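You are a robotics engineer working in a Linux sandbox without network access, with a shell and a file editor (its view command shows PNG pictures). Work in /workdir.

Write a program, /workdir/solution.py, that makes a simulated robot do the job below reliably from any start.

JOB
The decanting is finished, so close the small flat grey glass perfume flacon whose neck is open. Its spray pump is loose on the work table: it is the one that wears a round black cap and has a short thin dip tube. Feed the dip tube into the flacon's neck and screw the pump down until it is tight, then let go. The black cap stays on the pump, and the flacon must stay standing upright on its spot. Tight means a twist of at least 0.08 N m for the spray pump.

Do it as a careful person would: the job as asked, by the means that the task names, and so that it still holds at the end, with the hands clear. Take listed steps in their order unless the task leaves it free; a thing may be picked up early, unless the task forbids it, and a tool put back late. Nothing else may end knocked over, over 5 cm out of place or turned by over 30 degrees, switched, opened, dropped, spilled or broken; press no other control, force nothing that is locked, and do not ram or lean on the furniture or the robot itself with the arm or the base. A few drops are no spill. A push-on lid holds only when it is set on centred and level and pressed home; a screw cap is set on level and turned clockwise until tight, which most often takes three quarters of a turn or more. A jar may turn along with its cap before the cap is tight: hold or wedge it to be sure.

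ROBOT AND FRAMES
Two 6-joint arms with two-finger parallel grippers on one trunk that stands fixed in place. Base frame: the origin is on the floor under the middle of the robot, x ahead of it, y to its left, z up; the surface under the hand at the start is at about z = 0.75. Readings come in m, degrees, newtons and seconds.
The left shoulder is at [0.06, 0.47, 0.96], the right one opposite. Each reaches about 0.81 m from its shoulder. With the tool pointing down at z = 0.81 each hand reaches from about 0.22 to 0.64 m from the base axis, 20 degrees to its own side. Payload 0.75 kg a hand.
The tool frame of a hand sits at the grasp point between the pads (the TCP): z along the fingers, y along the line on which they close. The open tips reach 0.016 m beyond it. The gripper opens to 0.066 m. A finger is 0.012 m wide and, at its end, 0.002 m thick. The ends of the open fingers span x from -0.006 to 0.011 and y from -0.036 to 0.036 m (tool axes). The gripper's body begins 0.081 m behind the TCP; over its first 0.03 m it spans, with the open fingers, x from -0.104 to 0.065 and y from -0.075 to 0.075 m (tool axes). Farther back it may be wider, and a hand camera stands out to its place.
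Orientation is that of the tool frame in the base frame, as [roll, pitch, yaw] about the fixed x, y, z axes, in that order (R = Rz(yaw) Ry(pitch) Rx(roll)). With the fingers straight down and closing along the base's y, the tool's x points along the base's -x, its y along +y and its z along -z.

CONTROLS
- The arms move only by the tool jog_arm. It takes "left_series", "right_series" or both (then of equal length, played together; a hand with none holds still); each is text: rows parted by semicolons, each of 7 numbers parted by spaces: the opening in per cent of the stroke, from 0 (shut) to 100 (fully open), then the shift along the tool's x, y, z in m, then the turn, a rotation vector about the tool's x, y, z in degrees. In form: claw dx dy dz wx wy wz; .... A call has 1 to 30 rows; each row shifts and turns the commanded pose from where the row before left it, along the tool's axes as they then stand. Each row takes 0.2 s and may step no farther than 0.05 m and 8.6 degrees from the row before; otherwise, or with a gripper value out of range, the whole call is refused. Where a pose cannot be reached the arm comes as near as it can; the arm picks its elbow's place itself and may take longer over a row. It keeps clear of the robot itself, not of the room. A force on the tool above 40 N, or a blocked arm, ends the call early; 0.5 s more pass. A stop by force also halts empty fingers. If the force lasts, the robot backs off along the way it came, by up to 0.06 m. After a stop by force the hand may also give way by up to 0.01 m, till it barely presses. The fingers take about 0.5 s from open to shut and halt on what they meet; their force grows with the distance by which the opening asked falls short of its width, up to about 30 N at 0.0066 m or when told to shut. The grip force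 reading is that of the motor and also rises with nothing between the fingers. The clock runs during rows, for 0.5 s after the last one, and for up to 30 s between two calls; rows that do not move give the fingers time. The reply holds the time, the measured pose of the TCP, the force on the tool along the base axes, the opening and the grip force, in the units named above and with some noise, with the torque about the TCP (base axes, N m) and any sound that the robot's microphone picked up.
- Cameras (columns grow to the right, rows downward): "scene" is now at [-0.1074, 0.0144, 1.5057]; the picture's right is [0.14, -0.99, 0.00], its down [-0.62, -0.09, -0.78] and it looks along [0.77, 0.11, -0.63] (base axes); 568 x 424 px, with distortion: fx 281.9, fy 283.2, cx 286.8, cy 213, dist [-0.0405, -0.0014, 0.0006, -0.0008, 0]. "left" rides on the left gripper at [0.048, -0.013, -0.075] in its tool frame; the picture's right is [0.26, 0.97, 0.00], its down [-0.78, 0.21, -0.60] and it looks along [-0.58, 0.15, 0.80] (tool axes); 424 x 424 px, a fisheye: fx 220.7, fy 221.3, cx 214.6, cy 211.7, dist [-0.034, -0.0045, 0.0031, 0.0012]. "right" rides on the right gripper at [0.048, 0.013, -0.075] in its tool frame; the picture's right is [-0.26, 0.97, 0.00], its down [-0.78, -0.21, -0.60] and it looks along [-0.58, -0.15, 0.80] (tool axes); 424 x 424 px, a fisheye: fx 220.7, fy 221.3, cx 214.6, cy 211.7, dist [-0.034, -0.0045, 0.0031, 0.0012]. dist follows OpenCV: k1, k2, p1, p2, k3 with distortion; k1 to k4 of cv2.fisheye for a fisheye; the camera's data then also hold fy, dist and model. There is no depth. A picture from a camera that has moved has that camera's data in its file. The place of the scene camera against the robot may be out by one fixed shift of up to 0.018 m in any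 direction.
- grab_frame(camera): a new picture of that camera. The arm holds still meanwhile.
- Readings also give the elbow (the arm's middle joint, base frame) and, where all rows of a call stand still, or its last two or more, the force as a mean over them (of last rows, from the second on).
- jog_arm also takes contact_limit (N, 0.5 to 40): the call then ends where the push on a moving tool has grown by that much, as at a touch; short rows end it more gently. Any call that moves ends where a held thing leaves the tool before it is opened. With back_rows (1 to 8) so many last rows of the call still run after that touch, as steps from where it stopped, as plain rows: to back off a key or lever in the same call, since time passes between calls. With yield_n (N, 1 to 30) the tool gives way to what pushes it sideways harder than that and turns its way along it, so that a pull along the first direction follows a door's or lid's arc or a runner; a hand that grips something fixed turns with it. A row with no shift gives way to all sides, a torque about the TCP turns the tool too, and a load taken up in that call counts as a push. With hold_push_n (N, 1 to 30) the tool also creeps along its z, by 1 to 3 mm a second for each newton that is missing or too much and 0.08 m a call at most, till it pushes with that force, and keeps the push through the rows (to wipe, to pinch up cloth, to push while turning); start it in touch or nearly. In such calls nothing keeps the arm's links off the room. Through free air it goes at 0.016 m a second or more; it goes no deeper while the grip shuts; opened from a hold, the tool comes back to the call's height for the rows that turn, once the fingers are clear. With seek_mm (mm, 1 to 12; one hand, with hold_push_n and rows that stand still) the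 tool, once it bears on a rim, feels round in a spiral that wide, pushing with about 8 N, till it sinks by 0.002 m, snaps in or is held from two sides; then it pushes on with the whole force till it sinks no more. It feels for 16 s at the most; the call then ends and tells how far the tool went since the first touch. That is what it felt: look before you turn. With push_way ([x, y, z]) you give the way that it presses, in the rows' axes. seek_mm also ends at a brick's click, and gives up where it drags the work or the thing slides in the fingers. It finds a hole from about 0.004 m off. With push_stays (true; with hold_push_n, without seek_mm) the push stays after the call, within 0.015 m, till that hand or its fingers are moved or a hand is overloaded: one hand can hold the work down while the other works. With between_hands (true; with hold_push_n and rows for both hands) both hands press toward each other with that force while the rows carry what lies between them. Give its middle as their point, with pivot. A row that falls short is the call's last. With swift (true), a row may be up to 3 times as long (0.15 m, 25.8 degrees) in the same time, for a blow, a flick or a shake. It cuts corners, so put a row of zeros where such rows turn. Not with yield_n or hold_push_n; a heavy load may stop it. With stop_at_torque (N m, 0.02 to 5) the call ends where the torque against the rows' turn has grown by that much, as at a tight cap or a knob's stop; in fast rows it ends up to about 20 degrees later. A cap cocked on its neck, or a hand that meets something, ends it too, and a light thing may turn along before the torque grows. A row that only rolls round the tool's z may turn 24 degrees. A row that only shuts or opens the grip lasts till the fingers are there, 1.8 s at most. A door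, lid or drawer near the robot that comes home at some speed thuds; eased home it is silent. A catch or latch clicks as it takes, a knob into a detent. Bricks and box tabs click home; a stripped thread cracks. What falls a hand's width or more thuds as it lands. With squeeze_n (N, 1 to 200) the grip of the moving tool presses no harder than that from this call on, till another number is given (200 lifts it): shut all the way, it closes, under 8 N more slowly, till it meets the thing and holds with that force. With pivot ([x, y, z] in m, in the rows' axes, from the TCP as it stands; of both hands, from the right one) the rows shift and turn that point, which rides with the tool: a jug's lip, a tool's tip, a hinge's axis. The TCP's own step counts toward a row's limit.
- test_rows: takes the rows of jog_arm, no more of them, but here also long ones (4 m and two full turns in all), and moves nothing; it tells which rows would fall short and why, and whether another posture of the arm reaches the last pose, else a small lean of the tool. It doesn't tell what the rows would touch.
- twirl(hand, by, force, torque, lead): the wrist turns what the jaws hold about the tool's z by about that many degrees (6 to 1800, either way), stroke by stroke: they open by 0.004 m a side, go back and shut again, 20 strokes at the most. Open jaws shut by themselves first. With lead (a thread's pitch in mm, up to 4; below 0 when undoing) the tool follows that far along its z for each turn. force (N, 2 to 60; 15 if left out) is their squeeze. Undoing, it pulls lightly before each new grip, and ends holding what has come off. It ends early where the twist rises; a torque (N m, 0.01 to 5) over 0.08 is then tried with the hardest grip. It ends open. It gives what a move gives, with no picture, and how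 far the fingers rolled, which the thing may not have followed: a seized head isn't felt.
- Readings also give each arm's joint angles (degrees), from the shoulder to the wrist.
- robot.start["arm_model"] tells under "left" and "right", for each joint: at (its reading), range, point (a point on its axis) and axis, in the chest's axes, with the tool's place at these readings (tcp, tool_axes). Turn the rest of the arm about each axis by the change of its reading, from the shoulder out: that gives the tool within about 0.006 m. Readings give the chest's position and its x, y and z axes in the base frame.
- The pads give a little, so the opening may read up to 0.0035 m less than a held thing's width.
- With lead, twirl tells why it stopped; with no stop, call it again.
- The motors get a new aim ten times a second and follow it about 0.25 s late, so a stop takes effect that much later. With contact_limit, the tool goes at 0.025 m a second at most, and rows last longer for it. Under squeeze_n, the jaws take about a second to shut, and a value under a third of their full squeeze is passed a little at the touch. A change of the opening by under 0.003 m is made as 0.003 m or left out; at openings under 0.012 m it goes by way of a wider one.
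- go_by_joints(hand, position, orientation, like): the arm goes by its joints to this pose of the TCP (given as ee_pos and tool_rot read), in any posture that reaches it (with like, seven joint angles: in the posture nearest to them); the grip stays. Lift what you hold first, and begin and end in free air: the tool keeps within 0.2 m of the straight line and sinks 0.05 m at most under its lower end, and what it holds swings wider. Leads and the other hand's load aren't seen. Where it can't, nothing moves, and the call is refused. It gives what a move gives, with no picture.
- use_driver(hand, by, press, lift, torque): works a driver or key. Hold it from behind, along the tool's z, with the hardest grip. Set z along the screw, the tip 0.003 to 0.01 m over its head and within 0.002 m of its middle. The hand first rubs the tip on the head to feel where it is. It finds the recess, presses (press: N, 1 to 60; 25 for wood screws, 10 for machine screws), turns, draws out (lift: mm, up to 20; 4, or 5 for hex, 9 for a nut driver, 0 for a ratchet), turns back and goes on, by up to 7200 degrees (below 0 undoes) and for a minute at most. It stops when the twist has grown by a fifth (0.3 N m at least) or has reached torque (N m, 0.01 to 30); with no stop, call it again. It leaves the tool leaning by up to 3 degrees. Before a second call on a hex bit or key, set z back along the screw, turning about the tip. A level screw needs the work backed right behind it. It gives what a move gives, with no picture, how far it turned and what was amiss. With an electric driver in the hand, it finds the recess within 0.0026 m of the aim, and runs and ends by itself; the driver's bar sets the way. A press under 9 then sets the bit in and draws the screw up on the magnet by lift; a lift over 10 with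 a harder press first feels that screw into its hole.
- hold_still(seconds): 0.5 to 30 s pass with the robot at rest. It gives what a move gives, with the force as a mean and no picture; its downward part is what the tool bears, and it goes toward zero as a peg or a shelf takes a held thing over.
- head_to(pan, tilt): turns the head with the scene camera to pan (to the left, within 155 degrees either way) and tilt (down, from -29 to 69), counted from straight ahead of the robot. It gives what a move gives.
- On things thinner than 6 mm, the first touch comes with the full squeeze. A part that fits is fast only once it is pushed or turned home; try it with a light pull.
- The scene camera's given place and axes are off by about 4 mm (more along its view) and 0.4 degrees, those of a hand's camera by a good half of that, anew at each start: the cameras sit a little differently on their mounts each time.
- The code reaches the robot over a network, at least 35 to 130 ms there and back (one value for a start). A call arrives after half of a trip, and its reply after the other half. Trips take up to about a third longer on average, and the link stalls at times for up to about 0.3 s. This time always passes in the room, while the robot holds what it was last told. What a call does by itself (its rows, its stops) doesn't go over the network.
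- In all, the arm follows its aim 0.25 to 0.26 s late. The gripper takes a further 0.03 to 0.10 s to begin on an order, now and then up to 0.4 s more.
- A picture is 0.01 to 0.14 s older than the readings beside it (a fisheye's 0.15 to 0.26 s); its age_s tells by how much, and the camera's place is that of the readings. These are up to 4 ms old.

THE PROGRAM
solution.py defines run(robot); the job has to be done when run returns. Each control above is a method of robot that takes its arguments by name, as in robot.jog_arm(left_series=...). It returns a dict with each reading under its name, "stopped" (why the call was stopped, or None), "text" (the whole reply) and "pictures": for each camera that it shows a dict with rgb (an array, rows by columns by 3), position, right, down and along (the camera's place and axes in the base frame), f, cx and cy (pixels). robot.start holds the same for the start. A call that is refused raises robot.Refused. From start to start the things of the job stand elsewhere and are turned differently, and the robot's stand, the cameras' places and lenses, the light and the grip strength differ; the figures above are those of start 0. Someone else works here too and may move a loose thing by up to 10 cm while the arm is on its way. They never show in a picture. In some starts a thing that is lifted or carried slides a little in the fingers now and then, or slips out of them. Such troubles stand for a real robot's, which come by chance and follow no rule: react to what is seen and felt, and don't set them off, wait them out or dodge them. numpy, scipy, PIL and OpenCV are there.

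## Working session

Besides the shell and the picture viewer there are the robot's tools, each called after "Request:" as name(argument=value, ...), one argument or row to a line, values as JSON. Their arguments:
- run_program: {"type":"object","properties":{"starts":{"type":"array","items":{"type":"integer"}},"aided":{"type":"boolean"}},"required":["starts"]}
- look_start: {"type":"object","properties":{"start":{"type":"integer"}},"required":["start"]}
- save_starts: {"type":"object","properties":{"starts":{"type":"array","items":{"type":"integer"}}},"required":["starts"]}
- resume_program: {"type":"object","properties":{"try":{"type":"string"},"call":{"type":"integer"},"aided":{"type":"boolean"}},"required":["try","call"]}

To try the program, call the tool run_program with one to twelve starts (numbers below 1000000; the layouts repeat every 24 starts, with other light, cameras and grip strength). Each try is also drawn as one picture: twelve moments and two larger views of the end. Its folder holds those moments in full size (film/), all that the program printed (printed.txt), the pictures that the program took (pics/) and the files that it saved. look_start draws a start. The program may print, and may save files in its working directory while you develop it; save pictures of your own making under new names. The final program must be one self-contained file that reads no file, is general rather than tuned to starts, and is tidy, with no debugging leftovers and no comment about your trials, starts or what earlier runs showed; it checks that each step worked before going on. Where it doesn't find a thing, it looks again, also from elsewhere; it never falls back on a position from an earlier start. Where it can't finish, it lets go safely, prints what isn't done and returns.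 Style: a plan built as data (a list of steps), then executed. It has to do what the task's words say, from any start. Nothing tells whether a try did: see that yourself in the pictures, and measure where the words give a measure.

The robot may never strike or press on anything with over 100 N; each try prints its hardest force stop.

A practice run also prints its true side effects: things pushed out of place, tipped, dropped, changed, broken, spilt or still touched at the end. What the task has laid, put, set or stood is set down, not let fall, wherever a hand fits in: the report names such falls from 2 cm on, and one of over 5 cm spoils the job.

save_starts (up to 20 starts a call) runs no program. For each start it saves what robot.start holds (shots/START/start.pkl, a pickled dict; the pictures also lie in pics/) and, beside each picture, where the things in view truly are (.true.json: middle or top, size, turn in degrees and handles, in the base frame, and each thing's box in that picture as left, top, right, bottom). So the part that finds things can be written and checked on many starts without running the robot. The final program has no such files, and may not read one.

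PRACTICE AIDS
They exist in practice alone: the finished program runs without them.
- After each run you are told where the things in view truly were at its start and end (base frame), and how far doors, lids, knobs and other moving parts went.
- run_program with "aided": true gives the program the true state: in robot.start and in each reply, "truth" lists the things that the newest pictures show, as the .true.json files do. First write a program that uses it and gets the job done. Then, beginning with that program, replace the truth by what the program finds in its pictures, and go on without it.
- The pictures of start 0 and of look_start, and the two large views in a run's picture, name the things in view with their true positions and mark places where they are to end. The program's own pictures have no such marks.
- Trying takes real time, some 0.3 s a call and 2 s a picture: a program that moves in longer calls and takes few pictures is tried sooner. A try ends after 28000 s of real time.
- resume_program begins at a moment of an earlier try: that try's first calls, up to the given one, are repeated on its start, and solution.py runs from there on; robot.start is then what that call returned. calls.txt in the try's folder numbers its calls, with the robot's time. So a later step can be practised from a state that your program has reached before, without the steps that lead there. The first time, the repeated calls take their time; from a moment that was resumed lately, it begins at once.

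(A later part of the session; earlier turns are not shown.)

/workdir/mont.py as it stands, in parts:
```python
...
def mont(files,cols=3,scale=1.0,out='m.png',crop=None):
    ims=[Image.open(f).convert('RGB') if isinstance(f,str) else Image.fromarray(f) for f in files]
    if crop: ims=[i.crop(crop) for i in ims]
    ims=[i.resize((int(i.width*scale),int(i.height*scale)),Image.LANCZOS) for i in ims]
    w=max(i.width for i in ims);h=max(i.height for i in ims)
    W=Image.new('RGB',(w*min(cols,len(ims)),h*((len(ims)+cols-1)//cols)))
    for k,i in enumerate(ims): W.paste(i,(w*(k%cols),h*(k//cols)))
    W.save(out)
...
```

```bash
cd /workdir; cat dev/vis.py dev/exph.py dev/exp1.py; cat cam.py mont.py tab.py
```

```text
def ring(r,z,n=24):
    a=np.arange(n)*2*np.pi/n; return np.column_stack([r*np.cos(a),r*np.sin(a),np.full(n,z)])
def octagon(a,b,c,z):
    return np.array([[sx*x,sy*y,z] for sx in(1,-1) for sy in(1,-1) for x,y in((a,b-c),(a-c,b))])
CAP=np.vstack([ring(0.011,-0.014),ring(0.011,0.0135)])
BODY=np.vstack([octagon(0.027,0.0115,0.003,-0.052),octagon(0.027,0.0115,0.003,-0.012),octagon(0.0235,0.009,0.0025,-0.008)])
def outline(V,eye,n=64):
    "points on the silhouette of a convex shape seen from eye, with outward steps of one radian"
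    v=unit(V.mean(0)-eye); e1=unit(np.cross(v,[0.3,0.5,0.81])); e2=np.cross(v,e1)
    D=V-eye; uv=np.column_stack([D@e1,D@e2])/(D@v)[:,None]
    h=cv2.convexHull(uv.astype(np.float32),returnPoints=False).ravel(); h2=np.roll(h,-1)
    E=uv[h2]-uv[h]; L=np.linalg.norm(E,axis=1); S=np.r_[0,np.cumsum(L)]; t=(np.arange(n)+.5)/n*S[-1]
    k=np.searchsorted(S,t)-1; f=((t-S[k])/L[k])[:,None]; P=V[h[k]]*(1-f)+V[h2[k]]*f
    N=np.cross(V[h2[k]]-V[h[k]],P-eye); N/=np.linalg.norm(N,axis=1)[:,None]
    N*=np.sign(((P-V.mean(0))*N).sum(1))[:,None]
    return P,N*np.linalg.norm(P-eye,axis=1)[:,None]
class View:
    def __init__(s,cam):
        s.c=cam; s.rgb=cam.rgb.astype(np.float32); s.cache={}; s.px=1/cam.K[0,0]
    def layer(s,name,blur):
        if (name,blur) not in s.cache:
            l=np.log(cv2.GaussianBlur(s.rgb,(0,0),blur)+10)
            w={'red':[1,0,0],'blue':[0,0,1],'grey':[-2,2.6,-0.6],'lum':[.33,.34,.33],'pale':[-1,0,1]}[name]
            s.cache[name,blur]=l@np.float32(w)
        return s.cache[name,blur]
    def at(s,name,blur,uv):
        return cv2.remap(s.layer(name,blur),uv.astype(np.float32),None,cv2.INTER_LINEAR,borderMode=cv2.BORDER_REPLICATE)
    def spots(s,P,p,R):
        return s.c.proj(p[:,None]+np.einsum('nij,kj->nki',R,P))
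    def across(s,P,N,p,R):
        "pixels of the points for a batch of poses, and their unit normals in the picture"
        uv=s.spots(P,p,R); m=len(p)//2
        n=s.spots(P+N*s.px,p[:1],R[:1])-uv[:1]
        return uv,n/np.linalg.norm(n,axis=2,keepdims=True)
def pump_score(V,p,R,w,parts=False):
    eye=R[0].T@(V.c.p-p[0]); P,N=outline(CAP,eye); uv,n=V.across(P,N,p,R); b=0.6*w
    d=V.at('red',b,uv+n*w)-V.at('red',b,uv-n*w); cap=np.tanh(d/0.5).mean(1)
    z=np.r_[np.linspace(0.024,0.046,12),0.0485,0.050,0.052]; T=np.outer(z,UP); side=unit(np.cross(UP,eye))*np.linalg.norm(eye)
    uv,n=V.across(T,side[None],p,R); k=w+0.0012/(np.linalg.norm(eye)*V.px)
    r=0
    for name in ('blue','pale'):
        r=r+V.at(name,b,uv)-np.maximum(V.at(name,b,uv+n*k),V.at(name,b,uv-n*k))
    r=np.tanh(r/0.3); tube=r[:,:12].mean(1); end=np.maximum(r[:,12:],0).mean(1)
    return (cap,tube) if parts else cap+0.6*tube-0.2*end
def flacon_score(V,p,R,w,parts=False):
    eye=R[0].T@(V.c.p-p[0]); P,N=outline(BODY,eye,96); uv,n=V.across(P,N,p,R); b=0.6*w
    d=V.at('grey',b,uv-n*w)-V.at('grey',b,uv+n*w); body=np.tanh(d/0.2).mean(1)
    e=np.abs(V.at('lum',b,uv+n*w*.8)-V.at('lum',b,uv-n*w*.8)); edge=np.tanh(e/0.2).mean(1)
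    return (body,edge) if parts else body+0.3*edge
def poses(X,p0,R0): return p0+X[:,:3],Rot.from_rotvec(X[:,3:],degrees=True).as_matrix()@R0
def fit(score,V,p0,R0,spread,prior,widths=(4,4,2.5,2.5,2.5,1.5,1.5,1.5,1.5,1.5,1.5,1.5),n=300):
    "spread, prior: 6x6 square roots"
    rng=np.random.default_rng(0); m=np.zeros(6); C=spread@spread.T; Pi=np.linalg.inv(prior)
    for w in widths:
        X=m+rng.standard_normal((n,6))@np.linalg.cholesky(C+1e-14*np.eye(6)).T; X[0]=m
        s=score(V,*poses(X,p0,R0),w)-0.004*((X@Pi.T)**2).sum(1)
        E=X[np.argsort(-s)[:n//10]]; D=E-m; m=E.mean(0); C=0.3*C+0.7*D.T@D/len(E)
    p,R=poses(m[None],p0,R0)
    return p[0],R[0],[float(x[0]) for x in score(V,p,R,widths[-1],True)]
def draw(V,V3,p,R,extra=(),half=0.045,n=360):
    C=V.c; P=p+R@V3.mean(0); a=unit(P-C.p); r=unit(np.cross(a,UP)); d=np.cross(a,r)
    g=np.linspace(-half,half,n); uv=C.proj(P+g[None,:,None]*r+g[:,None,None]*d).astype(np.float32)
    im=cv2.remap(C.rgb,uv[...,0],uv[...,1],cv2.INTER_CUBIC)
    for Q,col in [(outline(V3,R.T@(C.p-p),50)[0],(0,255,0))]+[(e,(0,0,255)) for e in extra]:
        D=p+Q@R.T-C.p; D=D/(D@a)[:,None]*np.linalg.norm(P-C.p)
        for x,y in zip(D@r,D@d): cv2.circle(im,(int((x+half)/2/half*(n-1)*16),int((y+half)/2/half*(n-1)*16)),14,col,-1,cv2.LINE_AA,4)
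    return im
def see_pump(H,c,a,wide=True):
    V=View(H.look()); R=frame(a,V.c.p-c); p=c
    if wide: p,R,s=fit(pump_score,V,p,R,np.diag([.008,.008,.004,.5,.5,5]),np.diag([.02,.02,.01,3,3,20]),widths=(8,8,6,6,4,4))
    p,R,s=fit(pump_score,V,p,R,np.diag([.002,.002,.003,2,2,3]),np.diag([.02,.02,.01,4,4,20]))
    print(' pump',p,R[:,2],np.round(s,2),'tool',(H.R.T@(p-H.p)*1000).round(1),H.R.T@R[:,2]); return p,R[:,2]
def show(st):
    for n in ('small perfume flacon','round flacon cap','spray pump'):
        t=truth(st,n); print('    T',n[:14],t and (t['centre'],t['yaw'],t['tilt']),end='')
    print()
def pick(H,c,a,alpha,deep):
    for k,h in enumerate((0.045,0.018,0)):
        R=lean(np.degrees(np.arctan2(a[1],a[0])),alpha,True); p=c-R[:,2]*deep+UP*h
        if k==0: H.swing(p+UP*0.03,R)
        H.to(p,R,tol=0.0015 if h else 0.001)
        c,a=see_pump(H,c,a,k==0)
    r=H.grip(0,squeeze_n=20); print('grip',H.get('gripper_width'),H.get('grip_force'))
    H.to(H.p+UP*0.025); c,a=see_pump(H,c+UP*0.025,a,False); show(H.st)
    return H.R.T@(c-H.p),H.R.T@a
def see_pump(H,c,a,wide=True):
    V=View(H.look()); R=frame(a,V.c.p-c); p=c
    if wide: p,R,s=fit(pump_score,V,p,R,np.diag([.008,.008,.004,.5,.5,5]),np.diag([.02,.02,.01,3,3,20]),widths=(8,8,6,6,4,4))
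    p,R,s=fit(pump_score,V,p,R,np.diag([.002,.002,.003,2,2,3]),np.diag([.02,.02,.01,4,4,20]))
    print(' pump',p,R[:,2],np.round(s,2),'tool',(H.R.T@(p-H.p)*1000).round(1),H.R.T@R[:,2]); return p,R[:,2]
def show(st):
    for n in ('small perfume flacon','round flacon cap','spray pump'):
        t=truth(st,n); print('    T',n[:14],t and (t['centre'],t['yaw'],t['tilt']),end='')
    print()
def pick(H,c,a,alpha,deep):
    for k,h in enumerate((0.045,0.018,0)):
        R=lean(np.degrees(np.arctan2(a[1],a[0])),alpha,True); p=c-R[:,2]*deep+UP*h
        if k==0: H.swing(p+UP*0.03,R)
        H.to(p,R,tol=0.0015 if h else 0.001)
        c,a=see_pump(H,c,a,k==0)
    r=H.grip(0,squeeze_n=20); print('grip',H.get('gripper_width'),H.get('grip_force'))
    H.to(H.p+UP*0.025); c,a=see_pump(H,c+UP*0.025,a,False); show(H.st)
    return H.R.T@(c-H.p),H.R.T@a
def run(robot):
    st={'r':robot.start,'truth':robot.start['truth']}; L=Arm(robot,'left',st); A=Arm(robot,'right',st)
    F=np.array(truth(st,'small perfume flacon')['centre']); yaw=truth(st,'small perfume flacon')['yaw']; P=np.array(truth(st,'round flacon cap')['centre'])
    H=L; H.claw=70
    g,ga=pick(H,P,hd(156),-14,0.009)
    H.to(H.p+[-0.02,0.12,0]); Q=np.array([0.35,0.19,0.761]); R=H.R
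    H.to(Q-R@g+UP*0.012,R)
    for i in range(7):
        H.to(H.p-UP*0.003,free=False); print('down',H.p+H.R@g,H.get('ft_force'),H.qc-H.q)
        if H.get('ft_force')[2]>11: break
    c=H.p+H.R@g; a=H.R@ga
    H.grip(0.045,still=2); H.to(H.p+UP*0.04); c,a=see_pump(H,c,a); show(st)
    g,ga=pick(H,c,a,28,0.009)
    H.to(H.p+UP*0.07)
    az=-50; t=np.degrees(np.arctan2(ga[0],ga[2])); R=lean(az,t); N=F+UP*0.026; print('lean',t)
    A.swing(N+UP*0.03-hd(45)*0.075,lean(45,35))
    H.swing(N+UP*0.065-R@g,R)
    for h in (0.060,0.053,0.053,0.046,0.038,0.030,0.022,0.016):
        A.look(); show(st)
        c=np.array(truth(st,'round flacon cap')['centre']); m=np.array(truth(st,'spray pump')['centre']); N=np.array(truth(st,'small perfume flacon')['centre'])+UP*0.026
        tip=c+(m-c)*min(0.047,c[2]-N[2])/0.025
        d=N-tip; d[2]=N[2]+h-c[2]; print('h',h,d*1000)
        H.to(H.p+d,R,tol=0.001); print(H.get('ft_force'))
    A.look(); see_pump(H,H.p+H.R@g,H.R@ga,False); show(st)
    print('t',st['r']['time'])
    pickle.dump((g,ga),open('g.pkl','wb'))
import numpy as np, json, cv2
from PIL import Image
from scipy.spatial.transform import Rotation as Rot
class Cam:
    def __init__(s,d,rgb=None):
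        s.d=d; s.p=np.array(d['position'],float)
        R=np.column_stack([d['right'],d['down'],d['along']]); u,_,v=np.linalg.svd(R); s.R=u@v
        s.rgb=rgb if rgb is not None else d.get('rgb'); s.fish=d['model']=='fisheye'
        s.K=np.array([[d['f'],0,d['cx']],[0,d['fy'],d['cy']],[0,0,1]]); s.D=np.array(d['dist'],float)
    def proj(s,P):
        P=np.asarray(P,float); c=(P-s.p)@s.R; x,y,z=c[...,0],c[...,1],c[...,2]; k=s.D
        if s.fish:
            r=np.hypot(x,y)+1e-12; t=np.arctan2(r,z); t2=t*t
            g=t*(1+t2*(k[0]+t2*(k[1]+t2*(k[2]+t2*k[3]))))/r; u,v=x*g,y*g
        else:
            x=x/z;y=y/z;r2=x*x+y*y;g=1+r2*(k[0]+r2*(k[1]+r2*k[4]))
            u=x*g+2*k[2]*x*y+k[3]*(r2+2*x*x); v=y*g+k[2]*(r2+2*y*y)+2*k[3]*x*y
        return np.stack([u*s.K[0,0]+s.K[0,2],v*s.K[1,1]+s.K[1,2]],-1)
    def ray(s,uv):
        uv=np.asarray(uv,float); sh=uv.shape[:-1]; q=uv.reshape(-1,2)
        if s.fish:
            x=(q[:,0]-s.K[0,2])/s.K[0,0]; y=(q[:,1]-s.K[1,2])/s.K[1,1]; r=np.hypot(x,y)+1e-12; t=r.copy(); k=s.D
            for _ in range(8):
                t2=t*t; t=r/(1+t2*(k[0]+t2*(k[1]+t2*(k[2]+t2*k[3]))))
            d=np.column_stack([x/r*np.sin(t),y/r*np.sin(t),np.cos(t)])
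        else:
            n=cv2.undistortPoints(q[:,None],s.K,s.D)[:,0]; d=np.column_stack([n,np.ones(len(n))]); d/=np.linalg.norm(d,axis=1)[:,None]
        return (d@s.R.T).reshape(*sh,3)
    def plane(s,uv,z):
        d=s.ray(uv); return s.p+d*((z-s.p[2])/d[...,2])[...,None]
def load(path):
    path=path.replace('.png','')
    return Cam(json.load(open(path+'.json')),np.array(Image.open(path+'.png').convert('RGB')))
import sys,glob
from PIL import Image
def mont(files,cols=3,scale=1.0,out='m.png',crop=None):
    ims=[Image.open(f).convert('RGB') if isinstance(f,str) else Image.fromarray(f) for f in files]
    if crop: ims=[i.crop(crop) for i in ims]
    ims=[i.resize((int(i.width*scale),int(i.height*scale)),Image.LANCZOS) for i in ims]
    w=max(i.width for i in ims);h=max(i.height for i in ims)
    W=Image.new('RGB',(w*min(cols,len(ims)),h*((len(ims)+cols-1)//cols)))
    for k,i in enumerate(ims): W.paste(i,(w*(k%cols),h*(k//cols)))
    W.save(out)
if __name__=='__main__':
    mont(sys.argv[3:],int(sys.argv[1]),float(sys.argv[2]))
import json,pickle,sys
for i in range(24):
    seen={}
    for c in ['scene','left','right']:
        for t in json.load(open(f'shots/{i}/pics/000_{c}.true.json'))['things']:
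            seen[t['name']+str(t['centre'])]=t
    f=[t for t in seen.values() if t['name']=='small perfume flacon'][0]
    p=[t for t in seen.values() if t['name']=='round flacon cap']
    sp=[t for t in seen.values() if t['name']=='spray pump' and p and abs(t['centre'][0]-p[0]['centre'][0])<.03 and abs(t['centre'][1]-p[0]['centre'][1])<.03]
    s=pickle.load(open(f'shots/{i}/start.pkl','rb'))
    near=[(t['name'][:14],t['centre'][:2]) for t in seen.values() if t['centre'][0]<0.6 and abs(t['centre'][1])<0.3 and t is not f and t not in p and t not in sp]
    print(i,f['centre'][:2],f['yaw'],'|',[(q['centre'],q['yaw']) for q in p],[q['centre'] for q in sp],s['head pan, tilt'],near)
```

```bash
cd /workdir; python tab.py; cat dev/exp3.py; cat shots/0/pics/000_scene.true.json | head -c 1500
```

```text
0 [0.462, -0.038] -108.0 | [([0.524, -0.03, 0.76], -114.0)] [] [8.2, 39.0] []
1 [0.37, -0.11] -68.0 | [([0.474, 0.02, 0.76], -114.0)] [] [-5.3, 65.1] [('test tube', [0.596, 0.067]), ('test tube', [0.598, 0.092]), ('flacon cap', [0.579, -0.179]), ('flacon cap', [0.583, -0.071])]
2 [0.291, -0.074] -40.0 | [([0.474, 0.02, 0.76], -114.0)] [] [6.6, 62.1] [('test tube', [0.598, 0.092]), ('test tube', [0.596, 0.067]), ('flacon cap', [0.583, -0.071])]
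3 [0.439, 0.066] -93.0 | [([0.481, 0.058, 0.76], -164.0)] [] [-8.0, 58.2] [('test tube', [0.598, 0.142]), ('test tube', [0.596, 0.117]), ('flacon cap', [0.579, -0.129]), ('flacon cap', [0.583, -0.021])]
4 [0.444, 0.059] 131.0 | [([0.524, 0.07, 0.76], -114.0)] [[0.501, 0.08, 0.76]] [16.5, 52.1] []
5 [0.419, -0.123] -173.0 | [([0.524, -0.03, 0.76], -114.0)] [] [-3.9, 42.8] []
6 [0.457, 0.043] -78.0 | [([0.495, 0.095, 0.76], 66.0)] [] [-0.3, 47.0] [('test tube', [0.598, 0.142]), ('test tube', [0.596, 0.117]), ('flacon cap', [0.583, -0.021])]
7 [0.559, -0.114] -80.0 | [([0.524, 0.02, 0.76], -114.0)] [] [5.0, 42.5] []
8 [0.387, -0.036] -102.0 | [([0.474, 0.02, 0.76], -114.0)] [] [-11.1, 51.8] [('flacon cap', [0.579, -0.179]), ('flacon cap', [0.583, -0.071]), ('test tube', [0.598, 0.092]), ('test tube', [0.596, 0.067])]
9 [0.336, -0.07] -104.0 | [([0.474, 0.02, 0.76], -114.0)] [] [17.7, 60.6] [('flacon cap', [0.579, -0.179]), ('flacon cap', [0.583, -0.071]), ('test tube', [0.596, 0.067])]
10 [0.441, -0.063] -121.0 | [([0.474, 0.02, 0.76], -114.0)] [] [-13.4, 44.5] [('flacon cap', [0.579, -0.179]), ('flacon cap', [0.583, -0.071]), ('test tube', [0.596, 0.067]), ('test tube', [0.598, 0.092])]
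11 [0.309, -0.068] -147.0 | [([0.474, -0.03, 0.76], -114.0)] [] [-15.3, 59.4] [('flacon cap', [0.579, -0.229]), ('flacon cap', [0.583, -0.121]), ('test tube', [0.596, 0.017]), ('test tube', [0.598, 0.042])]
12 [0.431, -0.113] -173.0 | [([0.474, 0.02, 0.76], -114.0)] [] [-24.4, 52.0] [('test tube', [0.596, 0.067]), ('test tube', [0.598, 0.092]), ('flacon cap', [0.583, -0.071]), ('flacon cap', [0.579, -0.179])]
13 [0.46, -0.119] 79.0 | [([0.474, 0.02, 0.76], -114.0)] [[0.451, 0.03, 0.76]] [-6.3, 48.2] [('test tube', [0.598, 0.092]), ('test tube', [0.596, 0.067]), ('flacon cap', [0.579, -0.179]), ('flacon cap', [0.583, -0.071])]
14 [0.43, -0.06] -81.0 | [([0.524, -0.03, 0.76], -114.0)] [] [8.1, 43.3] []
15 [0.306, -0.095] 145.0 | [([0.474, -0.03, 0.76], -114.0)] [] [5.5, 65.0] [('test tube', [0.596, 0.017]), ('test tube', [0.598, 0.042]), ('flacon cap', [0.583, -0.121]), ('flacon cap', [0.579, -0.229])]
16 [0.48, -0.025] -42.0 | [([0.474, 0.07, 0.76], -114.0)] [[0.451, 0.08, 0.76]] [6.0, 56.9] [('test tube', [0.598, 0.142]), ('test tube', [0.596, 0.117]), ('flacon cap', [0.579, -0.129]), ('flacon cap', [0.583, -0.021])]
17 [0.343, 0.01] 51.0 | [([0.524, 0.02, 0.76], -114.0)] [] [-9.5, 51.6] []
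18 [0.407, 0.001] 63.0 | [([0.474, 0.02, 0.76], -114.0)] [] [4.3, 43.6] [('test tube', [0.598, 0.092]), ('test tube', [0.596, 0.067]), ('flacon cap', [0.579, -0.179]), ('flacon cap', [0.583, -0.071])]
19 [0.409, -0.114] 80.0 | [([0.474, 0.02, 0.76], -114.0)] [] [-7.7, 63.7] [('test tube', [0.598, 0.092]), ('test tube', [0.596, 0.067]), ('flacon cap', [0.579, -0.179]), ('flacon cap', [0.583, -0.071])]
20 [0.494, -0.136] -18.0 | [([0.474, -0.03, 0.76], -114.0)] [] [11.1, 36.0] [('test tube', [0.598, 0.042]), ('test tube', [0.596, 0.017]), ('flacon cap', [0.579, -0.229]), ('flacon cap', [0.583, -0.121])]
21 [0.333, -0.023] -29.0 | [([0.474, 0.02, 0.76], -114.0)] [] [17.9, 45.7] [('test tube', [0.598, 0.092]), ('test tube', [0.596, 0.067]), ('flacon cap', [0.579, -0.179]), ('flacon cap', [0.583, -0.071])]
22 [0.34, 0.069] 49.0 | [([0.474, 0.02, 0.76], -114.0)] [] [6.1, 57.2] [('flacon cap', [0.583, -0.071]), ('flacon cap', [0.579, -0.179]), ('test tube', [0.596, 0.067]), ('test tube', [0.598, 0.092])]
23 [0.512, 0.004] -107.0 | [([0.474, 0.07, 0.76], -114.0)] [[0.451, 0.08, 0.76]] [25.6, 55.6] [('flacon cap', [0.579, -0.129]), ('flacon cap', [0.583, -0.021]), ('test tube', [0.596, 0.117]), ('test tube', [0.598, 0.142])]
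def run(robot):
    st={'r':robot.start,'truth':robot.start.get('truth')}; L=Arm(robot,'left',st); A=Arm(robot,'right',st); H=L; H.claw=0
    def yaws():
        A.look(); a=truth(st,'small perfume flacon'); b=truth(st,'round flacon cap'); print('     flacon',a['centre'],a['yaw'],a['tilt'],'cap',b['centre'],b['yaw'])
    def push(F):
        p0=H.p; J=H.K.fk(H.q,True)[0]; tau=-J[2]; base=H.q+H.mid+PLAY*np.sign(tau); k=np.array([5,5.4,7,1,1,1.])
        base=np.where(np.abs(tau)>0.05,base,H.qc); t=base+tau*F/k; t[5]=H.qc[5]
        H.command([t],still=1); print('push',F,H.get('ft_force'),((H.p-p0)*1000).round(1))
    def state():
        return '%.2f/%.2f'%((H.qc-H.q)[5],H.get('ft_torque')@H.R[:,2])
    def turn(d,rate,T):
        rows=['%.1f 0 0 0 0 0 %.3f'%(H.claw,rate)]*int(d/rate); q0=H.q
        r=st['r']=robot.jog_arm(left_series=';'.join(rows),stop_at_torque=T); q=H.q
        if r['stopped']: H.qc=q; H.side[:]=0
        else: H.qc[5]-=rate*int(d/rate)
        print('  turn rate',rate,'T',T,'went',(q0-q)[5].round(1),state(),'Fz',H.get('ft_force')[2],(r['stopped'] or '')[:18],r.get('sound',''))
    def relax(): H.command([np.r_[(H.q+H.mid)[:5],H.qc[5]]])
    def back():
        q=H.qc.copy(); q[5]=150; H.command([q],still=1)
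    H.grip(0.034,still=2); q0=H.qc.copy()
    for rate in (24,):
        for T in (0.02,0.04,0.07): back(); turn(144,rate,T)
    for rate,d,T in ((24,144,0.12),(24,144,0.08),(24,144,0.05),(5,120,0.05),(5,120,0.025)):
        back(); H.grip(0,squeeze_n=200); push(24); turn(d,rate,T); yaws(); H.command([np.r_[q0[:5],H.qc[5]]]); H.grip(0.034,still=2)
{"time_s": 0.0, "things": [{"name": "small perfume flacon", "centre": [0.462, -0.038, 0.776], "size": [0.054, 0.023, 0.052], "yaw": -108.0, "tilt": 0, "foot_top_z": [0.75, 0.802], "box": [323, 273, 341, 292]}, {"name": "round flacon cap", "centre": [0.524, -0.03, 0.76], "size": [0.022, 0.022, 0.028], "yaw": -114.0, "tilt": 90, "foot_top_z": [0.747, 0.774], "box": [325, 264, 334, 274]}, {"name": "test tube", "centre": [0.65, 0.067, 0.832], "size": [0.015, 0.015, 0.15], "yaw": 90.0, "tilt": 0, "foot_top_z": [0.757, 0.907]}, {"name": "test tube", "centre": [0.652, 0.092, 0.832], "size": [0.015, 0.015, 0.15], "yaw": 90.0, "tilt": 0, "foot_top_z": [0.757, 0.907], "box": [297, 208, 301, 240]}, {"name": "test tube", "centre": [0.648, 0.042, 0.832], "size": [0.015, 0.015, 0.15], "yaw": 90.0, "tilt": 0, "foot_top_z": [0.757, 0.907]}, {"name": "test tube", "centre": [0.653, 0.117, 0.832], "size": [0.015, 0.015, 0.15], "yaw": 90.0, "tilt": 0, "foot_top_z": [0.757, 0.907], "box": [290, 225, 294, 240]}, {"name": "test tube", "centre": [0.646, 0.017, 0.832], "size": [0.015, 0.015, 0.15], "yaw": 90.0, "tilt": 0, "foot_top_z": [0.757, 0.907], "box": [316, 214, 323, 244]}, {"name": "toner cap", "centre": [0.651, -0.314, 0.918], "size": [0.028, 0.028, 0.022], "yaw": 178.0, "tilt": 0, "foot_top_z": [0.907, 0.929], "box": [418, 212, 427, 223]}, {"name": "test tube rack", "centre": [0.663, 0.054, 0.786], "size": [0.169, 0.07, 0.072], "yaw": 86.0, "tilt":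 0, "foot_top_z": [0.75, 0.822], "box": [28
```

View /workdir/start0/pics/000_scene.png

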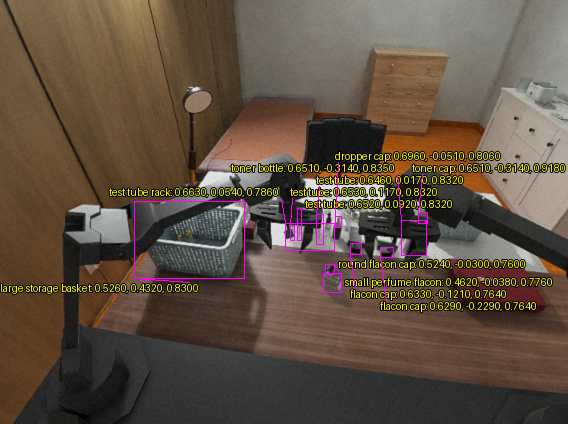

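```bash
cd /workdir; for d in runs/0*; do echo $d $(ls $d/pics 2>/dev/null | grep -c png); done; ls runs/008_start22/pics | grep png | tr '\n' ' '; python - <<'E'
import glob
from mont import mont
f=sorted(glob.glob('runs/008_start22/pics/*.png'))
mont(f[-12:],4,0.9)
E
```

```text
runs/003_start9 12
runs/004_start9 4
runs/005_start2 3
runs/005_start9 3
runs/006_start2 3
runs/007_start10 18
runs/007_start4 18
runs/008_start22 22
runs/009_start22 5
runs/010_start22 11
runs/011_start22 15
runs/012_start22 15
runs/013_start22 13
runs/014_start22 8
runs/015_start22 9
runs/016_start22 5
runs/017_start22 5
runs/018_start1 35
runs/018_start12 35
runs/018_start19 35
000_left.png 000_right.png 000_scene.png 004_left.png 011_left.png 018_left.png 022_left.png 032_left.png 035_left.png 037_left.png 041_left.png 044_left.png 050_right.png 053_right.png 055_right.png 057_right.png 063_right.png 070_right.png 073_right.png 076_right.png 080_right.png 081_left.png 
```

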